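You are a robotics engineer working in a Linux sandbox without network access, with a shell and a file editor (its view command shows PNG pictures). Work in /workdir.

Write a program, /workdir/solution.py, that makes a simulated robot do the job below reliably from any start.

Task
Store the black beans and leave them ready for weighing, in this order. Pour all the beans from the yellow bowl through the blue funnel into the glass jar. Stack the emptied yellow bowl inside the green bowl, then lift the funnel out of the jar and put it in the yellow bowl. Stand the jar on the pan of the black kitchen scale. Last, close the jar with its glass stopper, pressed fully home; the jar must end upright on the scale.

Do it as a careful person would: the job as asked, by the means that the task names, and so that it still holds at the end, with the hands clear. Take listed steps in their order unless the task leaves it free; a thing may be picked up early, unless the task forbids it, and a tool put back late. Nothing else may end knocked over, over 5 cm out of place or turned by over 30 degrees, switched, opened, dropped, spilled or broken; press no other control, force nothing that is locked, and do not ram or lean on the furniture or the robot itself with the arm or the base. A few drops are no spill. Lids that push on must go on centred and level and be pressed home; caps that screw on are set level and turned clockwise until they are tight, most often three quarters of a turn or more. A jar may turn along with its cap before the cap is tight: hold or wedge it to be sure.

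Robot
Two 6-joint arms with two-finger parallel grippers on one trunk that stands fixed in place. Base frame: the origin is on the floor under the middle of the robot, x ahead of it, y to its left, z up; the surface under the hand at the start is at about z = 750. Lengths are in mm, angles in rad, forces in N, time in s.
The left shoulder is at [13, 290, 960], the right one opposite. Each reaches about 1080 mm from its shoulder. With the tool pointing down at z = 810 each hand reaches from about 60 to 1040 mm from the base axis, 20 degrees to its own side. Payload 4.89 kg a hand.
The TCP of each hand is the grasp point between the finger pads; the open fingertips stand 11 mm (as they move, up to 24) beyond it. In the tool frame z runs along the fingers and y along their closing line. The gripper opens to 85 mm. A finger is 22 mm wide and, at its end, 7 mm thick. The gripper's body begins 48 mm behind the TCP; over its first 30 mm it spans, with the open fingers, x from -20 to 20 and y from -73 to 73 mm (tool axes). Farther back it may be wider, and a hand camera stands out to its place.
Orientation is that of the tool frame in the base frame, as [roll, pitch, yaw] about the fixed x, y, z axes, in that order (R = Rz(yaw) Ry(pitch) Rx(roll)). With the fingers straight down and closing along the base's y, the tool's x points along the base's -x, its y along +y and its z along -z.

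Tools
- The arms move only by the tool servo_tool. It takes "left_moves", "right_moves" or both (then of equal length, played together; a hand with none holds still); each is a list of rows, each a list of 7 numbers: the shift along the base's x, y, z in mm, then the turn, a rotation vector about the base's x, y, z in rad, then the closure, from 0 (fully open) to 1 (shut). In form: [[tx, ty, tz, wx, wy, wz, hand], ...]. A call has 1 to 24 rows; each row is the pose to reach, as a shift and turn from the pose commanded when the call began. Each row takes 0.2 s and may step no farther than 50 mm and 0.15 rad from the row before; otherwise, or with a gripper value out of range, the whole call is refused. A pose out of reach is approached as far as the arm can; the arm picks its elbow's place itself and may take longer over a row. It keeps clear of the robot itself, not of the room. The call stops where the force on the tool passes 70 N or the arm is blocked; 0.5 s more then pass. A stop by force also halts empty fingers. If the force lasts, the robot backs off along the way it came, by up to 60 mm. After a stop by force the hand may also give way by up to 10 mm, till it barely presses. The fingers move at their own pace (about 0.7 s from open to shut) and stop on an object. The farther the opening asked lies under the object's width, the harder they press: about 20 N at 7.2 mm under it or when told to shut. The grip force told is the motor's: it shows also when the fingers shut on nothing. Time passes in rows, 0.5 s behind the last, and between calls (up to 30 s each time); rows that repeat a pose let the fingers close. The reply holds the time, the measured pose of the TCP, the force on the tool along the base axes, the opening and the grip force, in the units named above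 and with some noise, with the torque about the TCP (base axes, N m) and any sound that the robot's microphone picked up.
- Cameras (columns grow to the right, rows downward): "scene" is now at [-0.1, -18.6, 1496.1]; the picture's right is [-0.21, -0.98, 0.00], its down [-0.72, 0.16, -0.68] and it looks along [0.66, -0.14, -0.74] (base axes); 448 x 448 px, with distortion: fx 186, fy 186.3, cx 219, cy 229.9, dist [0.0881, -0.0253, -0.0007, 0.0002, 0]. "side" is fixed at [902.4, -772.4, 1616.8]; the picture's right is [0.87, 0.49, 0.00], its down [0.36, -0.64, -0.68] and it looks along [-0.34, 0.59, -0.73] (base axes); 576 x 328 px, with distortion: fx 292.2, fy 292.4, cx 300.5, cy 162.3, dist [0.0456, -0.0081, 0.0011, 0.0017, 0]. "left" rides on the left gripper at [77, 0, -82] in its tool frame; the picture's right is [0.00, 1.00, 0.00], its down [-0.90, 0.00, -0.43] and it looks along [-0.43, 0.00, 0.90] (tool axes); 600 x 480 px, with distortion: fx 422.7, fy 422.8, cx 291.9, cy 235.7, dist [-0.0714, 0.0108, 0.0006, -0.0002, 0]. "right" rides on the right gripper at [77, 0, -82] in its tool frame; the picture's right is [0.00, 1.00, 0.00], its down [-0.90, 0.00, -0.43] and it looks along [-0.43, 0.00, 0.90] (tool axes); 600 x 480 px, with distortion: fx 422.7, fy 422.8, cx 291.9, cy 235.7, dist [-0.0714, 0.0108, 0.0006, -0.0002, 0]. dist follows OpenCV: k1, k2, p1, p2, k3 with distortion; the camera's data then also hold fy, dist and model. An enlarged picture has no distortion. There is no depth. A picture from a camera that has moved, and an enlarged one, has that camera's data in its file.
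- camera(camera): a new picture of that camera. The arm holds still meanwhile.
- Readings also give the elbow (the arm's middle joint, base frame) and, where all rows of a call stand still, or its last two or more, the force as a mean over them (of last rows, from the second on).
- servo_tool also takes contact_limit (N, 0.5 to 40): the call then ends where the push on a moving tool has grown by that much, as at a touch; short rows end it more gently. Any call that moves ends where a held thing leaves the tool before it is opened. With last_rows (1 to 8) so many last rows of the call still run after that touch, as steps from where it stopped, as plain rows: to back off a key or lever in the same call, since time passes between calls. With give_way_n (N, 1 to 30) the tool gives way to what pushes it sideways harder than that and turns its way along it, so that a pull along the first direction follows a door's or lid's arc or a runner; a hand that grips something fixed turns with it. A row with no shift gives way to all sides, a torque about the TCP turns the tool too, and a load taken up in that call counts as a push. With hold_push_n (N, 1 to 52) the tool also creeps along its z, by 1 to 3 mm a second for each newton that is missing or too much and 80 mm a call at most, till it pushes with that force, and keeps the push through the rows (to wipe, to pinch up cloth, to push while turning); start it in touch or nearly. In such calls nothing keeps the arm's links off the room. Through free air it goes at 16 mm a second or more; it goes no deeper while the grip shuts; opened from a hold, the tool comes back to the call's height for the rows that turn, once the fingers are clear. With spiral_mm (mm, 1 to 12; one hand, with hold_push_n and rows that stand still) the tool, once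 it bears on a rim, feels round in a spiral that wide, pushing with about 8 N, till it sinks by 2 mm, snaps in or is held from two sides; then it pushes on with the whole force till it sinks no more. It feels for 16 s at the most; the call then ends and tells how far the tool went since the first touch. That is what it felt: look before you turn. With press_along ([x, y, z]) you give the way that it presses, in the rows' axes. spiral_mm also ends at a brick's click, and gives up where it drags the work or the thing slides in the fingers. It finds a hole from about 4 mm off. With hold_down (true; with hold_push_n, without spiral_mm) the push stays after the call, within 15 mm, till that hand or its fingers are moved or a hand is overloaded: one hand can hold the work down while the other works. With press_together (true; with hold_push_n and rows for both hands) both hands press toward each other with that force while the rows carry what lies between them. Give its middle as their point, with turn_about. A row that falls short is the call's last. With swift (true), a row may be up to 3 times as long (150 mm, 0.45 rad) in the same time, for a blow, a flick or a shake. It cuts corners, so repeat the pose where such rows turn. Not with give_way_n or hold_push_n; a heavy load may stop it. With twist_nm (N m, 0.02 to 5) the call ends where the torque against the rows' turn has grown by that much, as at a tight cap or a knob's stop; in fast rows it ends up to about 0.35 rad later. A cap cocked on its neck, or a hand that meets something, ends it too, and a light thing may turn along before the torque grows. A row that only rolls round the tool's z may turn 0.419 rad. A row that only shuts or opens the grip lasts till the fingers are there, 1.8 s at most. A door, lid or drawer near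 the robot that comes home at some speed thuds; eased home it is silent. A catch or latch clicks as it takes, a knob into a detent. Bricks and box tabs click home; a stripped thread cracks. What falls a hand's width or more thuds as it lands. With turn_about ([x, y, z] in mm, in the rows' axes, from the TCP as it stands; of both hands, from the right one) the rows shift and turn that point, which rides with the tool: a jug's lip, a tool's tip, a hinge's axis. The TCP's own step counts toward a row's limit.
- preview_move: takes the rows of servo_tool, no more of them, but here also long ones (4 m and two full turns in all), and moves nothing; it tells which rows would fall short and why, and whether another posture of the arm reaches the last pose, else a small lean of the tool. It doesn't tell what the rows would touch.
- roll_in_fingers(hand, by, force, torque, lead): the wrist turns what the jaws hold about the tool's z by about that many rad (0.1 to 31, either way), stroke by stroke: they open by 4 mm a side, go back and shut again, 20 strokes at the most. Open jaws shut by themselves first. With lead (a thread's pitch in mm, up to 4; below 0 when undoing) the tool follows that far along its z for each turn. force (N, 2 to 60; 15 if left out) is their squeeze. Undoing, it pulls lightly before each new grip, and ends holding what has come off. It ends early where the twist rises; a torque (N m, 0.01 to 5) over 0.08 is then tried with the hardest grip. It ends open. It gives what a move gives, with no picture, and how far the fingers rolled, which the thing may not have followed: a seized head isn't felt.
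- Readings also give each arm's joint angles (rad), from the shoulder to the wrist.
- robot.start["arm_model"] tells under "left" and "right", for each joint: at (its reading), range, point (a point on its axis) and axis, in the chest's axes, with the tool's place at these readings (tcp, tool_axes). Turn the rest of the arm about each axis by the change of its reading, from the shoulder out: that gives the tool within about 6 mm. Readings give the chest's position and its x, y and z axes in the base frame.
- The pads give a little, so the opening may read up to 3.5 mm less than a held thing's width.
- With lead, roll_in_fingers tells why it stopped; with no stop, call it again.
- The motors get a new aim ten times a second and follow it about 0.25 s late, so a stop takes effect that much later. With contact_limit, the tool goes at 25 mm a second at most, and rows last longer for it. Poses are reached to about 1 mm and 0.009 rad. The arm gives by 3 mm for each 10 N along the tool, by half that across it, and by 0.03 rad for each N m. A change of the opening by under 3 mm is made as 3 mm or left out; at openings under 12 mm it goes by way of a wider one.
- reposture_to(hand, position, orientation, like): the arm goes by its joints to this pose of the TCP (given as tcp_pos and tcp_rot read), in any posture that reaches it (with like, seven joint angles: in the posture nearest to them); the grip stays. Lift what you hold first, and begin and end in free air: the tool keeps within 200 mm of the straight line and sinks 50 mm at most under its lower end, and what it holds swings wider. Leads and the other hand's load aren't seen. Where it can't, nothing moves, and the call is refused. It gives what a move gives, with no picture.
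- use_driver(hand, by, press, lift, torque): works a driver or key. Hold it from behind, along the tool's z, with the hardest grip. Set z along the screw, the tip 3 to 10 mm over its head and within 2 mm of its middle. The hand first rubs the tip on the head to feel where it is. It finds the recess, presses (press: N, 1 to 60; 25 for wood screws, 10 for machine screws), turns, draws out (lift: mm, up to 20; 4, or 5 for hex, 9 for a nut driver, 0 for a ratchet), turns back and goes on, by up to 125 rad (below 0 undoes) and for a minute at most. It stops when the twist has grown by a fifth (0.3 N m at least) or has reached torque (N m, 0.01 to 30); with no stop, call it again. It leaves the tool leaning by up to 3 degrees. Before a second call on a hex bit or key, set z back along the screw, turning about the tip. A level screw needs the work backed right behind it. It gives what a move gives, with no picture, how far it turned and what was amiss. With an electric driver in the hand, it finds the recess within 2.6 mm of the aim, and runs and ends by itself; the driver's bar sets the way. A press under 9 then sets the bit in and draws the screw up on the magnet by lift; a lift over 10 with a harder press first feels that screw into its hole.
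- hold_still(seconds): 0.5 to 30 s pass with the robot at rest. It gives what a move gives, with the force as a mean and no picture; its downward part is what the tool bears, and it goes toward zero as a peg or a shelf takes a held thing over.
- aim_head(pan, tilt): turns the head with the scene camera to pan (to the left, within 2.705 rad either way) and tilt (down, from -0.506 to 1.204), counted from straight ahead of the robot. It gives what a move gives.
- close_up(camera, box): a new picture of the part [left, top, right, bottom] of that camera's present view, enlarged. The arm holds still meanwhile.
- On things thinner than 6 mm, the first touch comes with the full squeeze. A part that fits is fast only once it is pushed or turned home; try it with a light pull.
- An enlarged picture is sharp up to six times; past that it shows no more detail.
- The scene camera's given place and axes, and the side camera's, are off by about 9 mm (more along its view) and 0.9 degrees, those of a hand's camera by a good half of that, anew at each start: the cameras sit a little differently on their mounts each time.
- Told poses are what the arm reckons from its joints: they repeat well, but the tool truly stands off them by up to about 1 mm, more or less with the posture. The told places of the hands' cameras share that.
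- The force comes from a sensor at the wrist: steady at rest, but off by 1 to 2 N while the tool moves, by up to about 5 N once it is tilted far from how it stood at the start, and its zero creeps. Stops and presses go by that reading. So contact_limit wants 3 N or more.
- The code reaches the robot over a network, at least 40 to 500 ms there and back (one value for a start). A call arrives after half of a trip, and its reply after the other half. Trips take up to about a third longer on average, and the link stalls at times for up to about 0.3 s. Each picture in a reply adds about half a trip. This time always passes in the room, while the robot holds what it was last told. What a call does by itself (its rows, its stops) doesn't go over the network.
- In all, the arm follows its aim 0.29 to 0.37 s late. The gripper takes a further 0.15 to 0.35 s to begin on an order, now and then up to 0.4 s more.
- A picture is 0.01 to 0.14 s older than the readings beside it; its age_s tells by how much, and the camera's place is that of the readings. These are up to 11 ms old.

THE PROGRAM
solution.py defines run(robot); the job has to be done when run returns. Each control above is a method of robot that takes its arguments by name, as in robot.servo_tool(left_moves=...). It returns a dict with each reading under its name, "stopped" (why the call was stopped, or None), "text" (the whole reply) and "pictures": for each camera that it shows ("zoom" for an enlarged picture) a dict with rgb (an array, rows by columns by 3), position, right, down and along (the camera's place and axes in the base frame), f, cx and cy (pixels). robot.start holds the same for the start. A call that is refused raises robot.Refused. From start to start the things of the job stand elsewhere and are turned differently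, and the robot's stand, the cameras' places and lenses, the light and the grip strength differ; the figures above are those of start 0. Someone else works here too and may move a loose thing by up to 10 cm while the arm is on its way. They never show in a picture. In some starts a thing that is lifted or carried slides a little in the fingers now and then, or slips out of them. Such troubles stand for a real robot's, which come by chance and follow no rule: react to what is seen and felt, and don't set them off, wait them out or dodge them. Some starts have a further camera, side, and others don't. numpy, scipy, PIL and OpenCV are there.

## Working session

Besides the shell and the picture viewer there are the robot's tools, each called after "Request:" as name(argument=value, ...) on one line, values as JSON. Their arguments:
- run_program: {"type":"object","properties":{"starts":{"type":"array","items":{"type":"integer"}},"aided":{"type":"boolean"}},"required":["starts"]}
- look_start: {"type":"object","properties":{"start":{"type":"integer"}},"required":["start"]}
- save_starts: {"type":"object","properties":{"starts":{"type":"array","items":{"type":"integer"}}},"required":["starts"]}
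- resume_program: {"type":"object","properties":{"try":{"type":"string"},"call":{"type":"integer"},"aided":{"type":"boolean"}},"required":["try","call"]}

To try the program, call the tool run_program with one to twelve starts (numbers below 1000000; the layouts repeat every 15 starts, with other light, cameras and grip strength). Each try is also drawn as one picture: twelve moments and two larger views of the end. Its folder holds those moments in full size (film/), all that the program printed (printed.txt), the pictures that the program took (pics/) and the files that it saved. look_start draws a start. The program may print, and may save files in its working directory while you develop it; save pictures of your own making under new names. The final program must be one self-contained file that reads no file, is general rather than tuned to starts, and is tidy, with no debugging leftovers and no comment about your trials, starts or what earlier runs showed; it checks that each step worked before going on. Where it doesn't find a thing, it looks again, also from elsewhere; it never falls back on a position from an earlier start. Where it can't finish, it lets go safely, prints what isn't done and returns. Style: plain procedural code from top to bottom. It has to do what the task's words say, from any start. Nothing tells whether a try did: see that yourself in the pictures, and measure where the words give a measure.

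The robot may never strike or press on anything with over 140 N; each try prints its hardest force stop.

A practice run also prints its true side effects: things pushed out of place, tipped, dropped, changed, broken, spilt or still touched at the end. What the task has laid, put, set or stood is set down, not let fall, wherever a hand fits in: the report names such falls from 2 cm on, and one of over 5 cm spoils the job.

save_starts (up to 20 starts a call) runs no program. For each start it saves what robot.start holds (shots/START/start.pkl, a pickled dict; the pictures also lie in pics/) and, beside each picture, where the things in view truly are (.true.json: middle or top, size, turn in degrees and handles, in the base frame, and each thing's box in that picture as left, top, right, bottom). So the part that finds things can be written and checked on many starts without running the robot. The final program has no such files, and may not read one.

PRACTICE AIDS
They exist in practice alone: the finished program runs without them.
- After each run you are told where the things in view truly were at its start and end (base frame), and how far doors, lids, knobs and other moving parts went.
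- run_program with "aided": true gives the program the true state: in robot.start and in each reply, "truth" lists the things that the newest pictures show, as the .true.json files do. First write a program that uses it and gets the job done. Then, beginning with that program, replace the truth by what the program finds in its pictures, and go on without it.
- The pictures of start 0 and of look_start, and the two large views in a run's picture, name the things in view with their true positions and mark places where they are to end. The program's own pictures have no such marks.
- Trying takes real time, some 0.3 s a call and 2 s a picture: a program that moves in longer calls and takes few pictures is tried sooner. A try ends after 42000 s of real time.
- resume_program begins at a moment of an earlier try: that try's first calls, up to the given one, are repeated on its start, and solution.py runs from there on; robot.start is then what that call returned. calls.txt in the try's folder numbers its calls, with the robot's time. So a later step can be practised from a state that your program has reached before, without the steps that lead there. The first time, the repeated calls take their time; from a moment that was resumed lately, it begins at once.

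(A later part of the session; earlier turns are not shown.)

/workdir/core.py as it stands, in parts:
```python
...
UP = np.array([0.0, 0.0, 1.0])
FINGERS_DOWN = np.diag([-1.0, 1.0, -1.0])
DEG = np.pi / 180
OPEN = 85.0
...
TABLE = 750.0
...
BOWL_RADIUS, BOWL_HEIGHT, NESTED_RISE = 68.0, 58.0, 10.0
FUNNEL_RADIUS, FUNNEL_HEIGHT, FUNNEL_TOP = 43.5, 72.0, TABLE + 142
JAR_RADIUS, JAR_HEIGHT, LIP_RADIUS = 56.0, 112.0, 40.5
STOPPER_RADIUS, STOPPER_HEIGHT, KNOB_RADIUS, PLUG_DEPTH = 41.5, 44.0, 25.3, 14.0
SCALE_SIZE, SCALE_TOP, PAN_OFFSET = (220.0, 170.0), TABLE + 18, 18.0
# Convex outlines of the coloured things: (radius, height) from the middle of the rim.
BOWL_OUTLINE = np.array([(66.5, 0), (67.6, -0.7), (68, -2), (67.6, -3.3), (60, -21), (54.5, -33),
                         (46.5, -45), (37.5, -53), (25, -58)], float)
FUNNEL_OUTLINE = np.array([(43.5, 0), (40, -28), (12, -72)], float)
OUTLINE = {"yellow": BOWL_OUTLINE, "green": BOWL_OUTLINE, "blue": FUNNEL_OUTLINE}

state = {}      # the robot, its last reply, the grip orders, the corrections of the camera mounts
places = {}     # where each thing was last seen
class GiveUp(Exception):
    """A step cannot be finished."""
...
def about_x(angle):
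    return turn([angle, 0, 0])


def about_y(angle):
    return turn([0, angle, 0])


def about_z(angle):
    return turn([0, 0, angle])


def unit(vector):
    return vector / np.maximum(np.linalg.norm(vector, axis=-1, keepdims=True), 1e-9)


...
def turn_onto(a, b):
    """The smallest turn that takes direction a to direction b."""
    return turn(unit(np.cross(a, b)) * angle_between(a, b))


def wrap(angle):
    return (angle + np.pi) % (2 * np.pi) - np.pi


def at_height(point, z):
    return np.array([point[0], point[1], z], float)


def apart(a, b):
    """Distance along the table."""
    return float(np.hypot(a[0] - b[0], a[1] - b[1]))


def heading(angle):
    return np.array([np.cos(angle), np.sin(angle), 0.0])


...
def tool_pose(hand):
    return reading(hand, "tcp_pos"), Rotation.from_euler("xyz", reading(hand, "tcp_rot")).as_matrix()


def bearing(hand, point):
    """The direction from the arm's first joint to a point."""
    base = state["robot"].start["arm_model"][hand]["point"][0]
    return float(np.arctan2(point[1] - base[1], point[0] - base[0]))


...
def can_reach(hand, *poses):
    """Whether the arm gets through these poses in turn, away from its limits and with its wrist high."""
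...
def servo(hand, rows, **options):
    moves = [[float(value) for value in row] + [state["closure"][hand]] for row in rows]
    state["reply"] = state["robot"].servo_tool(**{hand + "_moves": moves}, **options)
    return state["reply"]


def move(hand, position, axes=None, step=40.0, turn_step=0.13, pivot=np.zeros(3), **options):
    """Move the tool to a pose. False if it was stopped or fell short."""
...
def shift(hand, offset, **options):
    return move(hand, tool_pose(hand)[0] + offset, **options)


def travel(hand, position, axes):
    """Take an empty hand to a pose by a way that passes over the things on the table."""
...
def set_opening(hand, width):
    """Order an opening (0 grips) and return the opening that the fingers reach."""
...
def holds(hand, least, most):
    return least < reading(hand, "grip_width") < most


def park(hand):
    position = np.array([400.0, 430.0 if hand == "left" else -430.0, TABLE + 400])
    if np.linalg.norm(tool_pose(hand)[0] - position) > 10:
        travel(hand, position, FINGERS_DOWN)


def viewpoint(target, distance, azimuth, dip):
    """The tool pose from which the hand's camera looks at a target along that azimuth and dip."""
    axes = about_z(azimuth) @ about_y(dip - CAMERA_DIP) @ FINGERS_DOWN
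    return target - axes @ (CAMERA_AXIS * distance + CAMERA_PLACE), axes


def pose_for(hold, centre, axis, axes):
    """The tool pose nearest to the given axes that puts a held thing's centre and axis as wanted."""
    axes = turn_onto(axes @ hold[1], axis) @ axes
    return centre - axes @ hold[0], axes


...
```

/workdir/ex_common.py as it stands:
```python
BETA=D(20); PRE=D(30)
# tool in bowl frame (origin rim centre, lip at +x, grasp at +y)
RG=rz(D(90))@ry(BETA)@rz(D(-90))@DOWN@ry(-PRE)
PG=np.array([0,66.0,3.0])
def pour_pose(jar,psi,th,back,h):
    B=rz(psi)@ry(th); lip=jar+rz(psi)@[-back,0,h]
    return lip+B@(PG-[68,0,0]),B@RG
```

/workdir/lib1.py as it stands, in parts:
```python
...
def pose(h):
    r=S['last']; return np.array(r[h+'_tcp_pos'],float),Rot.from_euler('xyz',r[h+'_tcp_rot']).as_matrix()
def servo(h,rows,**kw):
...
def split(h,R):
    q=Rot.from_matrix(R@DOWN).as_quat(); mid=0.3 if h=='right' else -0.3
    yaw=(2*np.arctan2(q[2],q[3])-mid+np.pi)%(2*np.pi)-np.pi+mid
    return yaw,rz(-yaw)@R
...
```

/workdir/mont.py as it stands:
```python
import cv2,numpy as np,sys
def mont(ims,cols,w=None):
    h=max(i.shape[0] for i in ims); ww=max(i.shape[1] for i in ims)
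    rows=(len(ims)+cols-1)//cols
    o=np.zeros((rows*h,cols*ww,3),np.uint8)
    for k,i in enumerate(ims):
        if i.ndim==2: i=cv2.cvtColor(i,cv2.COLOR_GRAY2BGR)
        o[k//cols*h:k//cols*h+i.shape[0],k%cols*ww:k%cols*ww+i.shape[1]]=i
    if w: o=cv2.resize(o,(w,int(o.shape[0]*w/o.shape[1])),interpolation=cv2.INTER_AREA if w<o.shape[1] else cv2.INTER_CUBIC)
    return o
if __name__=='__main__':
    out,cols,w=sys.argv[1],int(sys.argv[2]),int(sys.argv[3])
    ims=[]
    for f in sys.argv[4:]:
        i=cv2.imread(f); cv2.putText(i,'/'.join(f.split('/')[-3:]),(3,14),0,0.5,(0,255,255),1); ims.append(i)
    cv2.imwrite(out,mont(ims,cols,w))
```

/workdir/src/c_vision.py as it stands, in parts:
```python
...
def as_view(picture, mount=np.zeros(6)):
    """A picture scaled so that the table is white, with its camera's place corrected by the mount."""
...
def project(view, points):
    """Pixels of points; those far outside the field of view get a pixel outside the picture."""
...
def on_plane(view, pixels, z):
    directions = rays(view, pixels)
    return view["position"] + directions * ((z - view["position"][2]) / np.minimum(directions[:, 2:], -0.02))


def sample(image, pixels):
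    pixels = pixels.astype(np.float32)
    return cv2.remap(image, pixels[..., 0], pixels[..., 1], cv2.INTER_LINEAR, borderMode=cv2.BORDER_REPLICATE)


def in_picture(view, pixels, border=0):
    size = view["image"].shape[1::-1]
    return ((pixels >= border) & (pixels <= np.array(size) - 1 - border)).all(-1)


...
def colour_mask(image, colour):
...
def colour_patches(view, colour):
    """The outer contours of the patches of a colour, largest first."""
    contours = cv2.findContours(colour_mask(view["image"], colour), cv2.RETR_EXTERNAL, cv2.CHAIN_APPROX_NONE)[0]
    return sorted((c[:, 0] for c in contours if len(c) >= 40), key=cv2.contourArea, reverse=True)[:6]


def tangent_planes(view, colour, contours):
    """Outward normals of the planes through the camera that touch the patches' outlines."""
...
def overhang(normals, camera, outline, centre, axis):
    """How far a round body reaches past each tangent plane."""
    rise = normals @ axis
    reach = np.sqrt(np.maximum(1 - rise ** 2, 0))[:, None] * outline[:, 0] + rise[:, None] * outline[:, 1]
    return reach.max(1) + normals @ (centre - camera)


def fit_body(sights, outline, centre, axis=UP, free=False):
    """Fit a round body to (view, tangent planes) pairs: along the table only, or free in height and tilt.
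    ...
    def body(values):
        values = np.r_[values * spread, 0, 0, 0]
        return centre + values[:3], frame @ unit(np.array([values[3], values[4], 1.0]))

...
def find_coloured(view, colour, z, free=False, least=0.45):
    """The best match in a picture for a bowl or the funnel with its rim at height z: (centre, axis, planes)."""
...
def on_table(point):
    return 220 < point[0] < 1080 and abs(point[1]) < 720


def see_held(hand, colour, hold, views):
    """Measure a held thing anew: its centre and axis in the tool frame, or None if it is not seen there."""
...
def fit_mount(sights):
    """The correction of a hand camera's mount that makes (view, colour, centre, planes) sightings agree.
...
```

```bash
cd /workdir; python3 - <<'E'
import re
s=open('src/a_head.py').read()
s=s.replace('''BOWL_OUTLINE = np.array([(66.5, 0), (67.6, -0.7), (68, -2), (67.6, -3.3), (60, -21), (54.5, -33),
                         (46.5, -45), (37.5, -53), (25, -58)], float)
FUNNEL_OUTLINE = np.array([(43.5, 0), (40, -28), (12, -72)], float)''','''BOWL_OUTLINE = np.array([(67.3, 0.5), (68.5, -1), (68, -3.2), (59.9, -20), (55.9, -28), (51.5, -36),
                         (46.3, -43), (41, -49), (33.7, -53), (24, -58)])
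FUNNEL_OUTLINE = np.array([(43.5, 0), (39.5, -25)])''')
open('src/a_head.py','w').write(s)
E
cat > src/d_things.py <<'E'
# ---------------------------------------------------------------- the scale

def find_scale(view):
    """The middle of the scale's pan in a picture, or None."""
    half = np.array(SCALE_SIZE) / 2
    dark = (cv2.GaussianBlur(view["image"], (0, 0), 1.0).max(2) < 0.42).astype(np.uint8)
    dark = cv2.morphologyEx(dark, cv2.MORPH_OPEN, np.ones((5, 5), np.uint8))
    best, least = None, 0.6
    for contour in cv2.findContours(dark, cv2.RETR_EXTERNAL, cv2.CHAIN_APPROX_NONE)[0]:
        pixels = contour[:, 0][in_picture(view, contour[:, 0], 2)]
        if len(pixels) < 100:
            continue
        edge = on_plane(view, pixels, SCALE_TOP - 3)[:, :2]
        middle, size, angle = cv2.minAreaRect(edge.astype(np.float32))
        if not on_table(middle) or min(size) < 130 or max(size) > 330:
            continue

        def local(values):
            return (edge - values[:2]) @ about_z(values[2])[:2, :2]

        def errors(values):
            past = np.abs(local(values)) - half + 18
            return np.linalg.norm(np.maximum(past, 0), axis=1) + np.minimum(past.max(1), 0) - 18

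        values = np.array([*middle, angle * DEG + (0 if size[0] > size[1] else np.pi / 2)])
        for scale in (10.0, 3.0):
            values = least_squares(errors, values, loss="cauchy", f_scale=scale, x_scale=[100, 100, 1]).x
        near = local(values)[np.abs(errors(values)) < 9]
        share = np.mean(np.histogram(np.arctan2(near[:, 1], near[:, 0]), 36, (-np.pi, np.pi))[0] > 0)
        if share > least:
            best, least = values, share
    if best is None:
        return None

    # The pan lies off the middle, away from the pale display.
    middle, length, width = at_height(best, SCALE_TOP), heading(best[2]), heading(best[2] + np.pi / 2)
    strips = np.array([66, 80, 86, 92, 104])[:, None, None] * length + np.linspace(-26, 26, 27)[:, None] * width
    contrast = []
    for side in (1, -1):
        level = np.percentile(sample(view["image"][..., 1], project(view, middle + side * strips)), 65, axis=1)
        contrast.append(level[1:4].max() - level[[0, 4]].mean())
    if abs(contrast[0] - contrast[1]) < 0.12:
        return None
    return middle - np.sign(contrast[0] - contrast[1]) * PAN_OFFSET * length


def funnel_tabs(view, centre, axis):
    """The direction along which the funnel's two tabs stand out."""
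    angles = np.arange(72) * 5 * DEG
    spokes = np.c_[np.cos(angles), np.sin(angles), 0 * angles] @ turn_onto(UP, axis).T
    pixels = project(view, centre + np.arange(47.0, 58.0)[:, None, None] * spokes)
    covered = sample(colour_mask(view["image"], "blue").astype(np.float32), pixels).mean(0)
    covered[spokes @ unit(view["position"] - centre) > 0.3] *= 0.3
    return turn_onto(UP, axis) @ heading(np.angle(np.sum(covered * np.exp(2j * angles))) / 2)


E
cat > src/e_search.py <<'E'
# ---------------------------------------------------------------- looking for things

def find(view, name):
    """Where a thing is in a picture, or None. Bowls and funnel are given by their rim, the jar by its lip."""
    if name == "scale":
        return find_scale(view)
    if name in ("jar", "stopper"):
        return find_glass(view, name)
    found = find_coloured(view, name, FUNNEL_TOP if name == "blue" else TABLE + BOWL_HEIGHT, least=0.35)
    return found and found[0]


def head_views():
    """Enlarged pictures of the table from the head's camera."""
    scene = as_view(state["robot"].start["pictures"]["scene"])
    for y in (-250, 150):
        corners = [(x, y + side, z) for x in (290, 1000) for side in (-380, 380) for z in (TABLE, FUNNEL_TOP)]
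        pixels = np.clip(project(scene, corners), 0, np.array(scene["image"].shape[1::-1]) - 1)
        box = [int(v) for v in (*pixels.min(0), *pixels.max(0))]
        yield as_view(state["robot"].close_up(camera="scene", box=box)["pictures"]["zoom"])


def aim_camera(hand, target, distance, dip, azimuths=None):
    """Point the hand's camera at a target from a side that the arm can reach. False if there is none."""
    if azimuths is None:
        camera_side = -tool_pose(hand)[1][:, 0]
        azimuths = np.arctan2(camera_side[1], camera_side[0]) + np.array([0, 45, -45, 90, -90, 135, -135, 180]) * DEG
    for azimuth in azimuths:
        position, axes = viewpoint(target, distance, azimuth, dip)
        if position[2] > TABLE + 175 and can_reach(hand, (position, axes)):
            return travel(hand, position, axes)
    return False


def sight(hand, target, distance=280, dip=86 * DEG):
    """A picture of a place from above; from farther or more aslant where the arm cannot get there."""
    for farther, lower in ((0, 0), (30, 15), (60, 28), (160, 40)):
        if aim_camera(hand, target, distance + farther, dip - lower * DEG):
            break
    return look(hand)


def hints(hand, name):
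    """Places to look for a thing: where it was, where the head sees it, where a sweep of the hand sees it."""
    if name in places:
        yield places[name]
        yield find(sight(hand, places[name], 450), name)
    park(hand)
    for view in head_views():
        yield find(view, name)
    side = 1 if hand == "left" else -1
    for x, y in ((650, 250), (650, -50), (450, -50), (450, 250), (800, 150), (800, 450), (500, 500)):
        yield find(sight(hand, np.array([x, side * y, TABLE]), 480, 70 * DEG), name)


def locate(hand, name):
    """Measure where a thing is from close by, searching for it if need be."""
    set_opening(hand, OPEN)
    for guess in hints(hand, name):
        for _ in range(0 if guess is None else 3):
            state["view"] = sight(hand, guess, LOOK_FROM[name])
            found = find(state["view"], name)
            if found is None:
                break
            if apart(found, guess) < 20:
                places[name] = found
                return found
            guess = found
    raise GiveUp(f"the {NAMES[name]} was not found")


def calibrate(hand):
    """Correct the mount of a hand's camera from several pictures of the bowls and the funnel."""
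    for _ in range(3):
        state["mount"][hand] = np.zeros(6)
        locate(hand, "yellow")
        views = [state["view"]]
        for name, distance, side, dip in (("yellow", 430, 0, 62), ("yellow", 350, 0, 42), ("yellow", 280, 90, 80),
                                          ("blue", 220, 90, 62), ("blue", 220, -90, 62), ("yellow", 280, -90, 80)):
            target = places.get(name, places["yellow"] + 80 * UP)
            azimuths = bearing(hand, target) + np.array([side, side * 0.7, side * 0.4, 20]) * DEG
            if aim_camera(hand, target, distance, dip * DEG, azimuths):
                views.append(look(hand))
        sights = []
        for view in views:
            for colour, z in (("yellow", TABLE + BOWL_HEIGHT), ("green", TABLE + BOWL_HEIGHT), ("blue", FUNNEL_TOP)):
                found = find_coloured(view, colour, z, free=True, least=0.4)
                if found:
                    sights.append((view, colour, at_height(found[0], z), found[2]))
        if len(sights) >= 4:
            state["mount"][hand], agreement = fit_mount(sights)
            if agreement > 0.3:
                return
    raise GiveUp(f"the {hand} camera's pictures do not agree")


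E
cat > src/f_steps.py <<'E'
# ---------------------------------------------------------------- room for the hand

def room(points, radii, skip):
    """The least gap between some balls and the things on the table, apart from those to skip."""
    gaps = [30.0]
    for name, radius, top in (("blue", 66, 0), ("jar", JAR_RADIUS, 0), ("green", BOWL_RADIUS, 0),
                              ("yellow", BOWL_RADIUS, 0), ("stopper", STOPPER_RADIUS, 5)):
        if name in places and name not in skip:
            outside = np.linalg.norm(points[:, :2] - places[name][:2], axis=1) - radius
            above = points[:, 2] - places[name][2] - top
            gap = np.hypot(np.maximum(outside, 0), np.maximum(above, 0)) + np.minimum(np.maximum(outside, above), 0)
            gaps.append(np.min(gap - radii))
    return min(gaps)


def best_grip(hand, candidates, back, skip):
    """Of (cost, position, axes) grips, the reachable one with the most room for the least cost."""
    rated = []
    for cost, position, axes in candidates:
        way = [position - axes[:, 2] * back * part + UP * lift for part, lift in ((0, 0), (0.5, 0), (1, 0), (1, 60))]
        gap = min(room(point + HAND_BALLS[:, :3] @ axes.T, HAND_BALLS[:, 3], skip) for point in way)
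        rated.append((cost - gap, gap, position, axes))
    for _, gap, position, axes in sorted(rated, key=lambda entry: entry[0]):
        if gap > 2 and can_reach(hand, (position - axes[:, 2] * back + 60 * UP, axes), (position, axes)):
            return position, axes
    raise GiveUp("the hand has no room for its grip")


def withdraw(hand, distance):
    shift(hand, -tool_pose(hand)[1][:, 2] * distance, step=12)


def pinch_rim(colour, centre, position, axes, width):
    """Close in on a rim, watching that it stays put, and pinch it. Returns the hold, or None."""
    travel("right", position - axes[:, 2] * 60, axes)
    set_opening("right", width)
    for tolerance in (15, 5):
        view = look("right")
        normals = tangent_planes(view, colour, colour_patches(view, colour))
        seen, _, share = fit_body([(view, normals)], OUTLINE[colour], centre)
        position, moved, centre = position + seen - centre, apart(seen, centre), seen
        if share < 0.2 or moved > tolerance or not move("right", position, axes, contact_limit=4):
            withdraw("right", 40)
            return None
    set_opening("right", 0)
    if not holds("right", 1.5, 12):
        set_opening("right", width)
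        withdraw("right", 60)
        return None
    return axes.T @ (centre - position), axes.T @ UP


def carry(hand, hold, centre, axis, axes, step=25.0, turn_step=0.12, **options):
    return move(hand, *pose_for(hold, centre, axis, axes), step, turn_step, hold[0], **options)


def held_centre(hand, hold):
    position, axes = tool_pose(hand)
    return position + axes @ hold[0]


def hold_again(colour, hold, *more_views):
    """The right hand's hold on the bowl or the funnel as its camera sees it now; None if it is lost."""
    if not holds("right", 1.5, 12):
        return None
    return see_held("right", colour, hold, [look("right"), *more_views]) or hold


# ---------------------------------------------------------------- the yellow bowl

def bowl_grips(centre, liked_yaw):
    return [(3 * abs(wrap(yaw - liked_yaw)), centre + about_z(yaw) @ BOWL_GRIP_PLACE, about_z(yaw) @ BOWL_GRIP_AXES)
            for yaw in np.arange(24) * 15 * DEG]


def take_bowl():
    """Pinch the yellow bowl's rim and lift the bowl above everything else. Returns the hold."""
    for _ in range(6):
        centre = locate("right", "yellow")
        grips = bowl_grips(centre, bearing("right", centre) + 70 * DEG)
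        position, axes = best_grip("right", grips, 60, ["yellow"])
        hold = pinch_rim("yellow", centre, position, axes, 30)
        if hold is None:
            continue
        away = unit(at_height(centre - places["blue"], 0)) * (apart(centre, places["blue"]) < 150)
        if shift("right", 8 * away + 8 * UP, step=5) and shift("right", 12 * away + 12 * UP, step=8):
            hold = hold_again("yellow", hold)
            if hold and carry("right", hold, at_height(held_centre("right", hold), BOWL_TRAVEL), UP, axes, 20):
                return hold
        if holds("right", 1.5, 12):
            raise GiveUp("the yellow bowl could not be lifted")
    raise GiveUp("the yellow bowl could not be gripped")


def pour_target(direction, tilt, back=0.0):
    """Centre, axis and tool axes for the bowl, tilted with its lip just over the funnel's mouth."""
    frame = about_z(direction) @ about_y(tilt)
    height = np.interp(tilt / DEG, [0, 15, 30, 45, 55, 75, 90], [73, 58, 40, 23, 15, 7, 5])
    lip = places["blue"] - heading(direction) * (LIP_BACK + back) + UP * (height + back)
    return lip - frame[:, 0] * BOWL_RADIUS, frame[:, 2], frame @ BOWL_GRIP_AXES


def pour_direction(hold):
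    for offset in (108, 100, 92, 116, 84):
        direction = bearing("right", places["blue"]) + offset * DEG
        tilts = np.array([0, 30, 60, 90, LAST_TILT]) * DEG
        if can_reach("right", *(pose_for(hold, *pour_target(direction, tilt)) for tilt in tilts)):
            return direction
    raise GiveUp("the funnel is out of reach for pouring")


def watch_funnel(direction):
    """Set the left camera where it sees the funnel and into the tilted bowl."""
    for distance, dip in ((340, 52), (420, 47), (520, 40)):
        if aim_camera("left", places["blue"], distance, dip * DEG, direction + np.array([135, 147, 160]) * DEG):
            return
    raise GiveUp("the left camera cannot watch the funnel")


def funnel_stays(view):
    normals = tangent_planes(view, "blue", colour_patches(view, "blue"))
    return np.sum(np.abs(overhang(normals, view["position"], FUNNEL_OUTLINE, places["blue"], UP)) < 4) > 25


def beans_seen(view, centre, axis):
    """Whether dark spots show inside the yellow bowl; the finger on its rim is not counted."""
    spots = 0
    for contour in colour_patches(view, "yellow")[:1]:
        inside = cv2.drawContours(np.zeros(view["image"].shape[:2], np.uint8), [contour], -1, 1, cv2.FILLED)
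        dark = cv2.GaussianBlur(view["image"][..., 0], (0, 0), 0.8) < 0.33
        spots = np.sum(dark & (cv2.erode(inside, np.ones((7, 7), np.uint8)) > 0))
    return spots * (np.linalg.norm(centre - view["position"]) / view["lens"][0, 0]) ** 2 > 10


def tilt_bowl(hold, direction):
    """Tilt the bowl slowly over the funnel and back. Returns the hold and whether the bowl is empty."""
    for tilt in [20, 40, 55, 62] + list(range(68, LAST_TILT + 1, 4)):
        slow = tilt > 55
        carry("right", hold, *pour_target(direction, tilt * DEG), 15, 0.008 if slow else 0.06)
        if tilt > 20:
            view = look("left")
            hold = hold_again("yellow", hold, view)
            if hold is None:
                return None, False
            if not funnel_stays(view):
                break
    for back in (80, 50):
        if back <= tilt:
            carry("right", hold, *pour_target(direction, back * DEG, 6), 20, 0.1)
    empty = not beans_seen(look("left"), held_centre("right", hold), UP)
    for back in (25, 0):
        carry("right", hold, *pour_target(direction, back * DEG, 6), 25, 0.1)
    return hold_again("yellow", hold), empty


def pour_beans():
    """Pour the beans through the funnel. Returns the hold on the emptied bowl, if it is still held."""
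    hold = None
    for _ in range(6):
        if hold is None:
            park("left")
            locate("right", "blue")
            hold = take_bowl()
        direction = pour_direction(hold)
        carry("right", hold, *pour_target(direction, 0))
        watch_funnel(direction)
        view = look("left")
        hold = hold_again("yellow", hold, view)
        if hold is None:
            continue
        funnel = find(view, "blue")
        if funnel is None or apart(funnel, places["blue"]) > 4:
            carry("right", hold, *pour_target(direction, 0, 110))
            locate("left", "blue")
            park("left")
            continue
        hold, empty = tilt_bowl(hold, direction)
        if empty:
            park("left")
            return hold
    raise GiveUp("the bowl could not be emptied")


def see_green(view):
    normals = tangent_planes(view, "green", colour_patches(view, "green"))
    if len(normals) > 30:
        centre, _, share = fit_body([(view, normals)], BOWL_OUTLINE, places["green"])
        if share > 0.2:
            return centre
    for view in head_views():
        centre = find(view, "green")
        if centre is not None:
            return centre
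    raise GiveUp("the green bowl was not found")


def lower_into_green(hold):
    """Carry the yellow bowl over the green one, lower it until the finger nears the rim, and let go."""
    for _ in range(5):
        green = places["green"]
        _, axes = best_grip("right", bowl_grips(green + 20 * UP, bearing("right", green) + 70 * DEG), 60,
                            ["yellow", "green"])
        for centre in (at_height(held_centre("right", hold), BOWL_TRAVEL), at_height(green, BOWL_TRAVEL)):
            carry("right", hold, centre, UP, axes if centre[0] == green[0] else tool_pose("right")[1])
        carry("right", hold, green + 80 * UP, UP, axes, 20)
        view = look("right")
        if not holds("right", 1.5, 12):
            return
        hold = see_held("right", "yellow", hold, [view]) or hold
        places["green"] = see_green(view)
        if apart(places["green"], green) < 12:
            lean = axes @ BOWL_GRIP_AXES.T @ about_x(5 * DEG)[:, 2]
            carry("right", hold, places["green"] + 55 * UP, UP, axes, 10)
            carry("right", hold, places["green"] + 20 * UP, lean, axes, 8, contact_limit=4)
            set_opening("right", 16)
            withdraw("right", 60)
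            return


def nested():
    """Whether the yellow bowl is seen sitting in the green one."""
    set_opening("right", OPEN)
    found = find_coloured(sight("right", places["green"], 290, 68 * DEG), "yellow", TABLE + BOWL_HEIGHT, free=True)
    if not found:
        return False
    places["yellow"] = found[0]
    rise = found[0][2] - TABLE - BOWL_HEIGHT
    return apart(found[0], places["green"]) < 15 and 4 < rise < NESTED_RISE + 9 and found[1][2] > np.cos(15 * DEG)


def stack_bowls(hold):
    for _ in range(4):
        lower_into_green(hold or take_bowl())
        if nested():
            return
        hold = None
    raise GiveUp("the yellow bowl does not sit in the green one")


# ---------------------------------------------------------------- the funnel

def find_nest():
    """The rim of the stacked yellow bowl, measured with empty fingers."""
    locate("right", "yellow")
    found = find_coloured(state["view"], "yellow", TABLE + BOWL_HEIGHT + NESTED_RISE)
    places["yellow"] = places["green"] = found[0] if found else places["yellow"]
    return places["yellow"]


def move_funnel():
    for _ in range(5):
        centre = locate("right", "blue")
        tabs = funnel_tabs(state["view"], centre, UP)
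        grips = []
        for side in np.array([90, -90, 75, -75, 105, -105]) * DEG:
            frame = about_z(np.arctan2(tabs[1], tabs[0]) + side)
            for flip in (90, -90):
                axes = frame @ about_y(6 * DEG) @ about_z(flip * DEG) @ FINGERS_DOWN
                cost = 20 * abs(np.cos(side)) + 3 * (frame[:, 0] @ heading(bearing("right", centre)))
                grips.append((cost, centre + frame @ [FUNNEL_RADIUS - 1, 0, 5], axes))
        position, axes = best_grip("right", grips, 60, ["blue", "jar"])
        hold = pinch_rim("blue", centre, position, axes, 26)
        if hold is None:
            continue
        places["jar"] = at_height(centre, TABLE + JAR_HEIGHT)
        shift("right", 60 * UP, step=10)
        for _ in range(4):
            bowl = places["yellow"]
            carry("right", hold, at_height(bowl, FUNNEL_TOP + 60), UP, axes)
            carry("right", hold, bowl + (FUNNEL_HEIGHT + 25) * UP, UP, axes, 15)
            view = look("right")
            if not holds("right", 1.5, 12):
                break
            hold = see_held("right", "blue", hold, [view]) or hold
            found = find_coloured(view, "yellow", bowl[2], least=0.25)
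            if found and apart(found[0], bowl) < 12:
                floor = found[0] - (BOWL_HEIGHT - 5) * UP
                carry("right", hold, floor + (FUNNEL_HEIGHT + 10) * UP, UP, axes, 12)
                carry("right", hold, floor + (FUNNEL_HEIGHT - 6) * UP, UP, axes, 3, contact_limit=3)
                set_opening("right", 22)
                shift("right", 60 * UP, step=10)
                break
            if found:
                places["yellow"] = found[0]
        set_opening("right", OPEN)
        found = find_coloured(sight("right", places["yellow"] + 20 * UP), "blue", places["yellow"][2] + 20, True, 0.3)
        if found and apart(found[0], places["yellow"]) < 45:
            places["blue"] = found[0]
            return
    raise GiveUp("the funnel is not in the yellow bowl")


# ---------------------------------------------------------------- the jar

def upright_grips(hand, position, liked_yaw):
    return [(3 * abs(wrap(yaw - liked_yaw)), position, about_z(yaw) @ FINGERS_DOWN) for yaw in np.arange(12) * 30 * DEG]


def move_jar():
    for _ in range(5):
        pan = locate("right", "scale")
        lip = locate("right", "jar")
        position, axes = best_grip("right", upright_grips("right", lip - 3 * UP, 0), 60, ["jar"])
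        travel("right", position + 50 * UP, axes)
        look("right")
        if not move("right", position, axes, contact_limit=4) or not 76 < set_opening("right", 0) < 84:
            set_opening("right", OPEN)
            withdraw("right", 50)
            continue
        lift = SCALE_TOP - TABLE + 14
        shift("right", lift * UP, step=8)
        move("right", at_height(pan, position[2] + lift), step=20)
        look("right")
        shift("right", -20 * UP, step=3, contact_limit=4)
        places["jar"] = at_height(tool_pose("right")[0], SCALE_TOP + JAR_HEIGHT)
        set_opening("right", OPEN)
        withdraw("right", 50)
        return


# ---------------------------------------------------------------- the stopper

def close_jar():
    park("right")
    for _ in range(5):
        knob = locate("left", "stopper")
        position = at_height(knob, TABLE + STOPPER_HEIGHT - 1)
        axes = about_z(-90 * DEG) @ FINGERS_DOWN
        travel("left", position + 50 * UP, axes)
        look("left")
        move("left", position, axes, contact_limit=4)
        set_opening("left", 0)
        set_opening("left", 75)
        move("left", position, FINGERS_DOWN, turn_step=0.2)
        if not 46 < set_opening("left", 0) < 55:
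            set_opening("left", OPEN)
            withdraw("left", 50)
            continue
        lip = places["jar"]
        move("left", at_height(position, lip[2] + STOPPER_HEIGHT + 45), step=20)
        move("left", lip + (STOPPER_HEIGHT + 45) * UP, step=25)
        look("left")
        for azimuth in (20, 110):
            aim_camera("right", lip + 20 * UP, 300, 35 * DEG, np.array([azimuth, azimuth + 15]) * DEG)
            look("right")
        move("left", lip + (STOPPER_HEIGHT + 5) * UP, step=15)
        shift("left", -25 * UP, step=2, contact_limit=6)
        servo("left", np.zeros((15, 6)), hold_push_n=50)
        set_opening("left", OPEN)
        withdraw("left", 60)
        park("left")
        look("right")
        return


def run(robot):
    state.clear()
    places.clear()
    state.update(robot=robot, reply=robot.start, closure={"left": 0.0, "right": 0.0},
                 mount={"left": np.zeros(6), "right": np.zeros(6)})
    try:
        for view in head_views():
            for name in ("yellow", "green", "blue", "scale"):
                found = find(view, name)
                if found is not None:
                    places[name] = found
        park("right")
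        calibrate("left")
        locate("left", "stopper")
        park("left")
        calibrate("right")
        locate("right", "green")
        stack_bowls(pour_beans())
        move_funnel()
        move_jar()
        close_jar()
    except GiveUp as trouble:
        print("Not done:", trouble)
    park("left")
    park("right")
E
python3 - <<'E'
s=open('/workdir/src/a_head.py').read()
s=s.replace('''state = {} ''','''NAMES = {"yellow": "yellow bowl", "green": "green bowl", "blue": "funnel", "jar": "jar", "stopper": "stopper",
         "scale": "scale"}
LOOK_FROM = {"yellow": 280, "green": 280, "blue": 220, "jar": 230, "stopper": 260, "scale": 420}

# The hand as balls (x, y, z, radius) in the tool frame: fingers, links, camera, connector, body.
HAND_BALLS = np.array([(0, 20, 12, 14), (0, -20, 12, 14), (0, 26, -15, 16), (0, -26, -15, 16), (0, 45, -55, 24),
                       (0, -45, -55, 24), (77, 0, -90, 23), (-42, 0, -90, 22), (0, 0, -110, 42), (0, 0, -165, 42)], float)

BOWL_TRAVEL = FUNNEL_TOP + BOWL_HEIGHT + 15     # height of the carried bowl's rim
LIP_BACK = 15.0                                 # from the funnel's middle to the pouring lip
LAST_TILT = 112                                 # degrees

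state = {} ''')
s+='''# The grip on the bowl, in a frame at the middle of its rim with the pouring lip along x: a pinch on the
# wall at the side, leaning 20 degrees with the wall and 30 degrees back so that the wrist stays high in the pour.
BOWL_GRIP_PLACE = np.array([0.0, 66.0, 3.0])
BOWL_GRIP_AXES = about_x(-20 * DEG) @ FINGERS_DOWN @ about_y(-30 * DEG)


'''
open('/workdir/src/a_head.py','w').write(s)
E
cat > src/dev.py <<'E'


# ================= practice only =================
import pickle as _pk, time as _time, sys as _sys
_T={'n':0,'truth':{}, 'first':{}}
def _note(r):
    for t in r.get('truth') or []:
        n=t['name']
        if n=='bowl': continue
        _T['truth'][n]=t
        c=np.array(t.get('centre',t.get('top')))
        if n in _T['first'] and np.linalg.norm(c-_T['first'][n])>6 and n in ('green bowl','kitchen scale pan','glass jar','glass stopper','funnel','yellow bowl') and (holds('right',-1,1.5) or holds('right',13,76) or holds('right',84,90)) and not holds('left',40,60):
            _log('MOVED',n,_T['first'][n],'->',c,'tilt',t.get('tilt'))
        _T['first'][n]=c
    _T['bowls']=[t for t in r.get('truth') or [] if t['name']=='bowl']
def _log(*a):
    print('%.0f'%state['reply']['time'],*[np.round(x,1).tolist() if isinstance(x,np.ndarray) else round(x,2) if isinstance(x,float) else x for x in a])
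def _stack():
    f=_sys._getframe(2); o=[]
    while f and f.f_code.co_name!='run': o.append(f.f_code.co_name+('' if 'name' not in f.f_locals else ':'+str(f.f_locals['name']))); f=f.f_back
    return '<'.join(x for x in o if not x.startswith('_'))
def look(hand):
    r=state['robot'].camera(camera=hand); _note(r); p=r['pictures'][hand]; _T['n']+=1
    _pk.dump(dict(pic={k:v for k,v in p.items() if k!='rgb'},png=cv2.imencode('.png',p['rgb'])[1],mount=state['mount'][hand],truth=r.get('truth'),known=dict(_T['truth']),reply={k:v for k,v in state['reply'].items() if k not in('pictures','arm_model','text','truth')},tag=_stack(),hand=hand,places=dict(places)),open('v%03d.pkl'%_T['n'],'wb'))
    return as_view(p,state['mount'][hand])
def _true(name):
    k={'yellow':'yellow bowl','green':'green bowl','blue':'glass jar','jar':'glass jar','stopper':'glass stopper','scale':'kitchen scale pan'}[name]
    t=_T['truth'].get(k); return None if t is None else np.array(t.get('centre',t.get('top')))
if 'find_glass' not in globals():
    def find_glass(view,name):
        _note(state['robot'].camera(camera='scene'))
        c=_true(name); return None if c is None else c+UP*(56 if name=='jar' else 17)
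def _wrap(n,after):
    f=globals().get(n)
    if f is None: return
    def _g(*a,**k):
        r=f(*a,**k); after(r,*a,**k); return r
    globals()[n]=_g
_wrap('locate',lambda r,h,n:_log('locate',h,n,r,'err',None if _true(n) is None else (r-_true(n))[:2]))
_wrap('fit_mount',lambda r,s:_log('mount',r[0]*[1,1,1,1000,1000,1000],'agree',float(r[1]),len(s)))
def _held(r,hand,colour,hold,views):
    if r is None: return _log('held not seen',colour)
    p,R=tool_pose(hand); c,a=p+R@r[0],R@r[1]; e=None
    if colour=='yellow' and _T.get('bowls'):
        t=min(_T['bowls'],key=lambda t:np.linalg.norm(t['centre']-c)); e=(c-29*a-t['centre']).round(1).tolist(),t['tilt']
    _log('held v%d'%_T['n'],colour,r[0],r[1]*57.3,'tilt %.1f'%(np.arccos(a[2])/DEG),'err',e,'w',state['reply'][hand+'_grip_width'])
_wrap('see_held',_held)
def _srv(r,hand,rows,**o):
    h=[l for l in r['text'].split('\n') if 'heard' in l]
    if r['stopped'] or h or 'hold_push_n' in o: _log('servo',hand,(r['stopped'] or '')[:110],h,r[hand+'_tcp_pos'],r[hand+'_wrist_force'],'w',r[hand+'_grip_width'],_stack())
_wrap('servo',_srv)
_wrap('move',lambda r,h,p,*a,**k: None if r or state['reply']['stopped'] else _log('SHORT',h,np.array(p),tool_pose(h)[0],_stack()))
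_wrap('set_opening',lambda r,h,w: _log('grip',h,r) if w==0 else None)
for _n in ('nested','pour_direction','beans_seen','take_bowl','move_funnel','move_jar','close_jar'):
    _wrap(_n,lambda r,*a,_n=_n,**k:_log(_n,'->',r if not isinstance(r,tuple) else 'hold'))
_wrap('funnel_stays',lambda r,*a: None if r else _log('FUNNEL NOT STAYING'))
_run=run
def run(robot):
    t=_time.time(); state['reply']=robot.start; _note(robot.start); _run(robot); print('real',round(_time.time()-t),'pics',_T['n'])
E
cat > build.sh <<'E'
cat src/a_head.py src/b_motion.py src/c_vision.py src/d_things.py $(ls src/d2_glass.py 2>/dev/null) src/e_search.py src/f_steps.py > core.py
if [ "$1" = final ]; then cp core.py solution.py; else cat core.py src/dev.py > solution.py; fi
python3 -c "import solution"
E
sh build.sh; python3 -c "
from core import *
exec(open('lib1.py').read()); exec(open('ex_common.py').read()); print(np.abs(RG-BOWL_GRIP_AXES).max())"
```

```text
1.1102230246251565e-16
```

Request:
run_program(starts=[0], aided=true)

```text
start 0: the program ran to its end; ended at 287 s after 174 calls; force stops 0; side effects: none; picture: runs/008_start0/film.png
truly, at the start (base frame, mm): bowl middle [671.0, -11.0, 779.0], turned 91.0 degrees; glass jar middle [723.0, -169.0, 806.0], turned 85.0 degrees; green bowl top [787.0, -492.0, 755.0], turned 125.0 degrees; funnel middle [723.0, -173.0, 856.0], turned 90.0 degrees; yellow bowl top [671.0, -11.0, 755.0], turned 91.0 degrees; kitchen scale pan top [420.0, -191.0, 768.0], turned -180.0 degrees
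truly, at the end (base frame, mm): bowl middle [831.0, -482.0, 788.0], turned 81.0 degrees; glass jar middle [723.0, -168.0, 806.0], turned 85.0 degrees; green bowl top [831.0, -482.0, 755.0], turned 126.0 degrees; funnel middle [834.0, -482.0, 801.0], turned 79.0 degrees; yellow bowl top [831.0, -482.0, 764.0], turned 81.0 degrees; kitchen scale pan top [420.0, -191.0, 768.0], turned -180.0 degrees
truly, parts that move: kitchen scale tare button slides from 0 (shut) to 2 (open) mm: -0 at the start, -0 to -0 on the way, -0 at the end
3, -45.0] tilt 40.3 err ([-0.5, -0.3, 0.6], 40) w 4.8
119 held v27 yellow [8.4, -61.5, 23.6] [-29.4, -19.1, -45.3] tilt 54.7 err ([-0.4, 0.5, 0.7], 54) w 4.8
124 held v29 yellow [8.3, -61.6, 23.6] [-29.3, -19.0, -45.4] tilt 61.6 err ([-0.3, -0.4, -0.1], 61) w 4.8
130 held v31 yellow [8.5, -61.8, 23.5] [-29.3, -18.8, -45.5] tilt 68.2 err ([-0.3, 0.5, 0.5], 68) w 4.8
133 held v33 yellow [7.9, -61.5, 23.1] [-29.3, -18.6, -45.6] tilt 71.9 err ([-0.3, 0.2, 0.9], 72) w 4.8
137 held v35 yellow [8.5, -61.7, 23.3] [-29.4, -18.6, -45.5] tilt 76.2 err ([0.0, 0.0, 0.1], 76) w 4.8
141 held v37 yellow [8.2, -62.2, 23.0] [-29.5, -18.4, -45.5] tilt 79.8 err ([-0.3, -0.1, 0.9], 79) w 4.8
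145 held v39 yellow [7.9, -62.0, 22.9] [-29.6, -18.2, -45.5] tilt 84.2 err ([-0.2, -0.1, 0.3], 84) w 4.8
149 held v41 yellow [7.9, -61.8, 22.9] [-29.4, -18.2, -45.7] tilt 88.0 err ([-0.2, -0.1, 0.8], 88) w 4.8
153 held v43 yellow [7.7, -62.0, 22.9] [-29.5, -17.9, -45.8] tilt 91.9 err ([-0.1, 0.2, 0.7], 91) w 4.8
157 held v45 yellow [7.7, -61.9, 23.0] [-29.6, -17.7, -45.8] tilt 95.9 err ([0.1, 0.1, 0.8], 95) w 4.8
161 held v47 yellow [7.2, -61.4, 23.0] [-29.6, -17.6, -45.8] tilt 100.1 err ([-0.0, 0.1, 0.0], 100) w 4.8
165 held v49 yellow [7.0, -61.4, 22.9] [-29.6, -17.4, -45.9] tilt 104.1 err ([0.3, -0.2, 0.1], 104) w 4.8
168 held v51 yellow [6.9, -61.6, 22.8] [-29.7, -17.4, -45.8] tilt 108.0 err ([0.1, -0.1, 0.4], 107) w 4.8
172 held v53 yellow [6.8, -61.6, 22.8] [-29.9, -17.2, -45.8] tilt 112.3 err ([-0.5, 0.5, 0.3], 112) w 4.8
178 beans_seen -> False
183 held v55 yellow [6.3, -63.7, 29.7] [-27.0, -17.3, -47.5] tilt 3.4 err ([0.2, 7.4, -3.9], 1) w 4.8
194 held v56 yellow [-0.6, -68.1, 71.6] [-6.0, -14.2, -55.2] tilt 22.7 err ([38.0, 27.9, -31.6], 3) w 4.8
208 MOVED yellow bowl [780.0, -495.0, 838.0] -> [785.0, -490.0, 764.0] tilt None
208 nested -> True
212 locate right blue [723.8, -168.4, 892.0] err [0.8, 0.6]
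230 grip right 5.2
237 held v61 blue [11.5, 68.8, 38.3] [23.6, 44.3, -27.7] tilt 55.8 err None w 5.2
243 servo right stopped in row 6 (right hand): the force on the tool changed by as much as was asked; the commanded pose now l [] [716.8, -497.6, 796.4] [4.9, -6.9, 1.6] w 5.2 move<carry<move_funnel
254 MOVED green bowl [785.0, -490.0, 755.0] -> [831.0, -482.0, 755.0] tilt None
254 MOVED funnel [784.0, -495.0, 876.0] -> [834.0, -482.0, 801.0] tilt 34
254 MOVED yellow bowl [785.0, -490.0, 764.0] -> [831.0, -482.0, 764.0] tilt None
Not done: the funnel was not found
real 326 pics 71
```

```bash
cd /workdir; head -22 runs/008_start0/printed.txt | cut -c1-200; cat > dv.py <<'E'
from core import *
import pickle,glob,sys
from mont import mont
def load(f):
    d=pickle.load(open(f,'rb')); d['pic']['rgb']=cv2.imdecode(d['png'],1); d['view']=as_view(d['pic'],d['mount']); return d
def L(run,n): return load(glob.glob(f'runs/{run:03d}_*/v{n:03d}.pkl')[0])
def bgr(v): return np.clip(v['image'][...,::-1]*190,0,255).astype(np.uint8).copy()
def pose_of(d,h): r=d['reply']; return np.array(r[h+'_tcp_pos']),Rotation.from_euler('xyz',r[h+'_tcp_rot']).as_matrix()
def edges(v,col,im):
    N=tangent_planes(v,col,colour_patches(v,col))
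    for c in colour_patches(v,col): cv2.polylines(im,[c],True,(255,0,255),1)
    return im
if __name__=='__main__':
    run,cols,w=map(int,sys.argv[1:4]); ims=[]
    for a in sys.argv[4:]:
        col=None
        if ':' in a: a,col=a.split(':')
        rn,n=(map(int,a.split('/')) if '/' in a else (run,int(a)))
        d=L(rn,n); im=bgr(d['view'])
        if col: edges(d['view'],{'y':'yellow','g':'green','b':'blue'}[col],im)
        cv2.putText(im,f"{rn}/{n} t{d['reply']['time']:.0f} "+d['tag'][:45],(3,20),0,0.6,(0,0,255),2); ims.append(im)
    cv2.imwrite('v/a.png',mont(ims,cols,w))
E
python3 dv.py 8 3 1500 21:y 55:y 56:y 59:b 60:b 61:b
```

```text
6 locate left yellow [670.9, -9.2, 808.0] err [-0.1, 1.8]
26 mount [-1.9, -2.2, 1.9, -5.0, 1.5, -8.9] agree 0.41 11
36 locate left stopper [698.0, 263.0, 789.0] err [0.0, 0.0]
46 locate right yellow [673.3, -9.5, 808.0] err [2.3, 1.5]
68 mount [-2.2, -4.0, 6.3, -3.4, 3.4, -6.0] agree 0.46 11
72 locate right green [787.7, -491.0, 808.0] err [0.7, 1.0]
75 locate right blue [723.2, -167.7, 892.0] err [0.2, 1.3]
78 locate right yellow [671.5, -10.2, 808.0] err [0.5, 0.8]
97 grip right 4.8
100 held v21 yellow [7.0, -64.0, 32.1] [-26.5, -18.0, -47.5] tilt 1.7 err ([4.9, 7.3, -5.8], 2) w 4.8
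103 take_bowl -> hold
103 pour_direction -> 2.11
110 held v23 yellow [8.8, -61.7, 24.1] [-29.4, -18.9, -45.4] tilt 3.8 err ([0.4, 0.1, 0.7], 4) w 4.8
116 held v25 yellow [8.5, -61.3, 24.0] [-29.8, -19.3, -45.0] tilt 40.3 err ([-0.5, -0.3, 0.6], 40) w 4.8
119 held v27 yellow [8.4, -61.5, 23.6] [-29.4, -19.1, -45.3] tilt 54.7 err ([-0.4, 0.5, 0.7], 54) w 4.8
124 held v29 yellow [8.3, -61.6, 23.6] [-29.3, -19.0, -45.4] tilt 61.6 err ([-0.3, -0.4, -0.1], 61) w 4.8
130 held v31 yellow [8.5, -61.8, 23.5] [-29.3, -18.8, -45.5] tilt 68.2 err ([-0.3, 0.5, 0.5], 68) w 4.8
133 held v33 yellow [7.9, -61.5, 23.1] [-29.3, -18.6, -45.6] tilt 71.9 err ([-0.3, 0.2, 0.9], 72) w 4.8
137 held v35 yellow [8.5, -61.7, 23.3] [-29.4, -18.6, -45.5] tilt 76.2 err ([0.0, 0.0, 0.1], 76) w 4.8
141 held v37 yellow [8.2, -62.2, 23.0] [-29.5, -18.4, -45.5] tilt 79.8 err ([-0.3, -0.1, 0.9], 79) w 4.8
145 held v39 yellow [7.9, -62.0, 22.9] [-29.6, -18.2, -45.5] tilt 84.2 err ([-0.2, -0.1, 0.3], 84) w 4.8
149 held v41 yellow [7.9, -61.8, 22.9] [-29.4, -18.2, -45.7] tilt 88.0 err ([-0.2, -0.1, 0.8], 88) w 4.8
```

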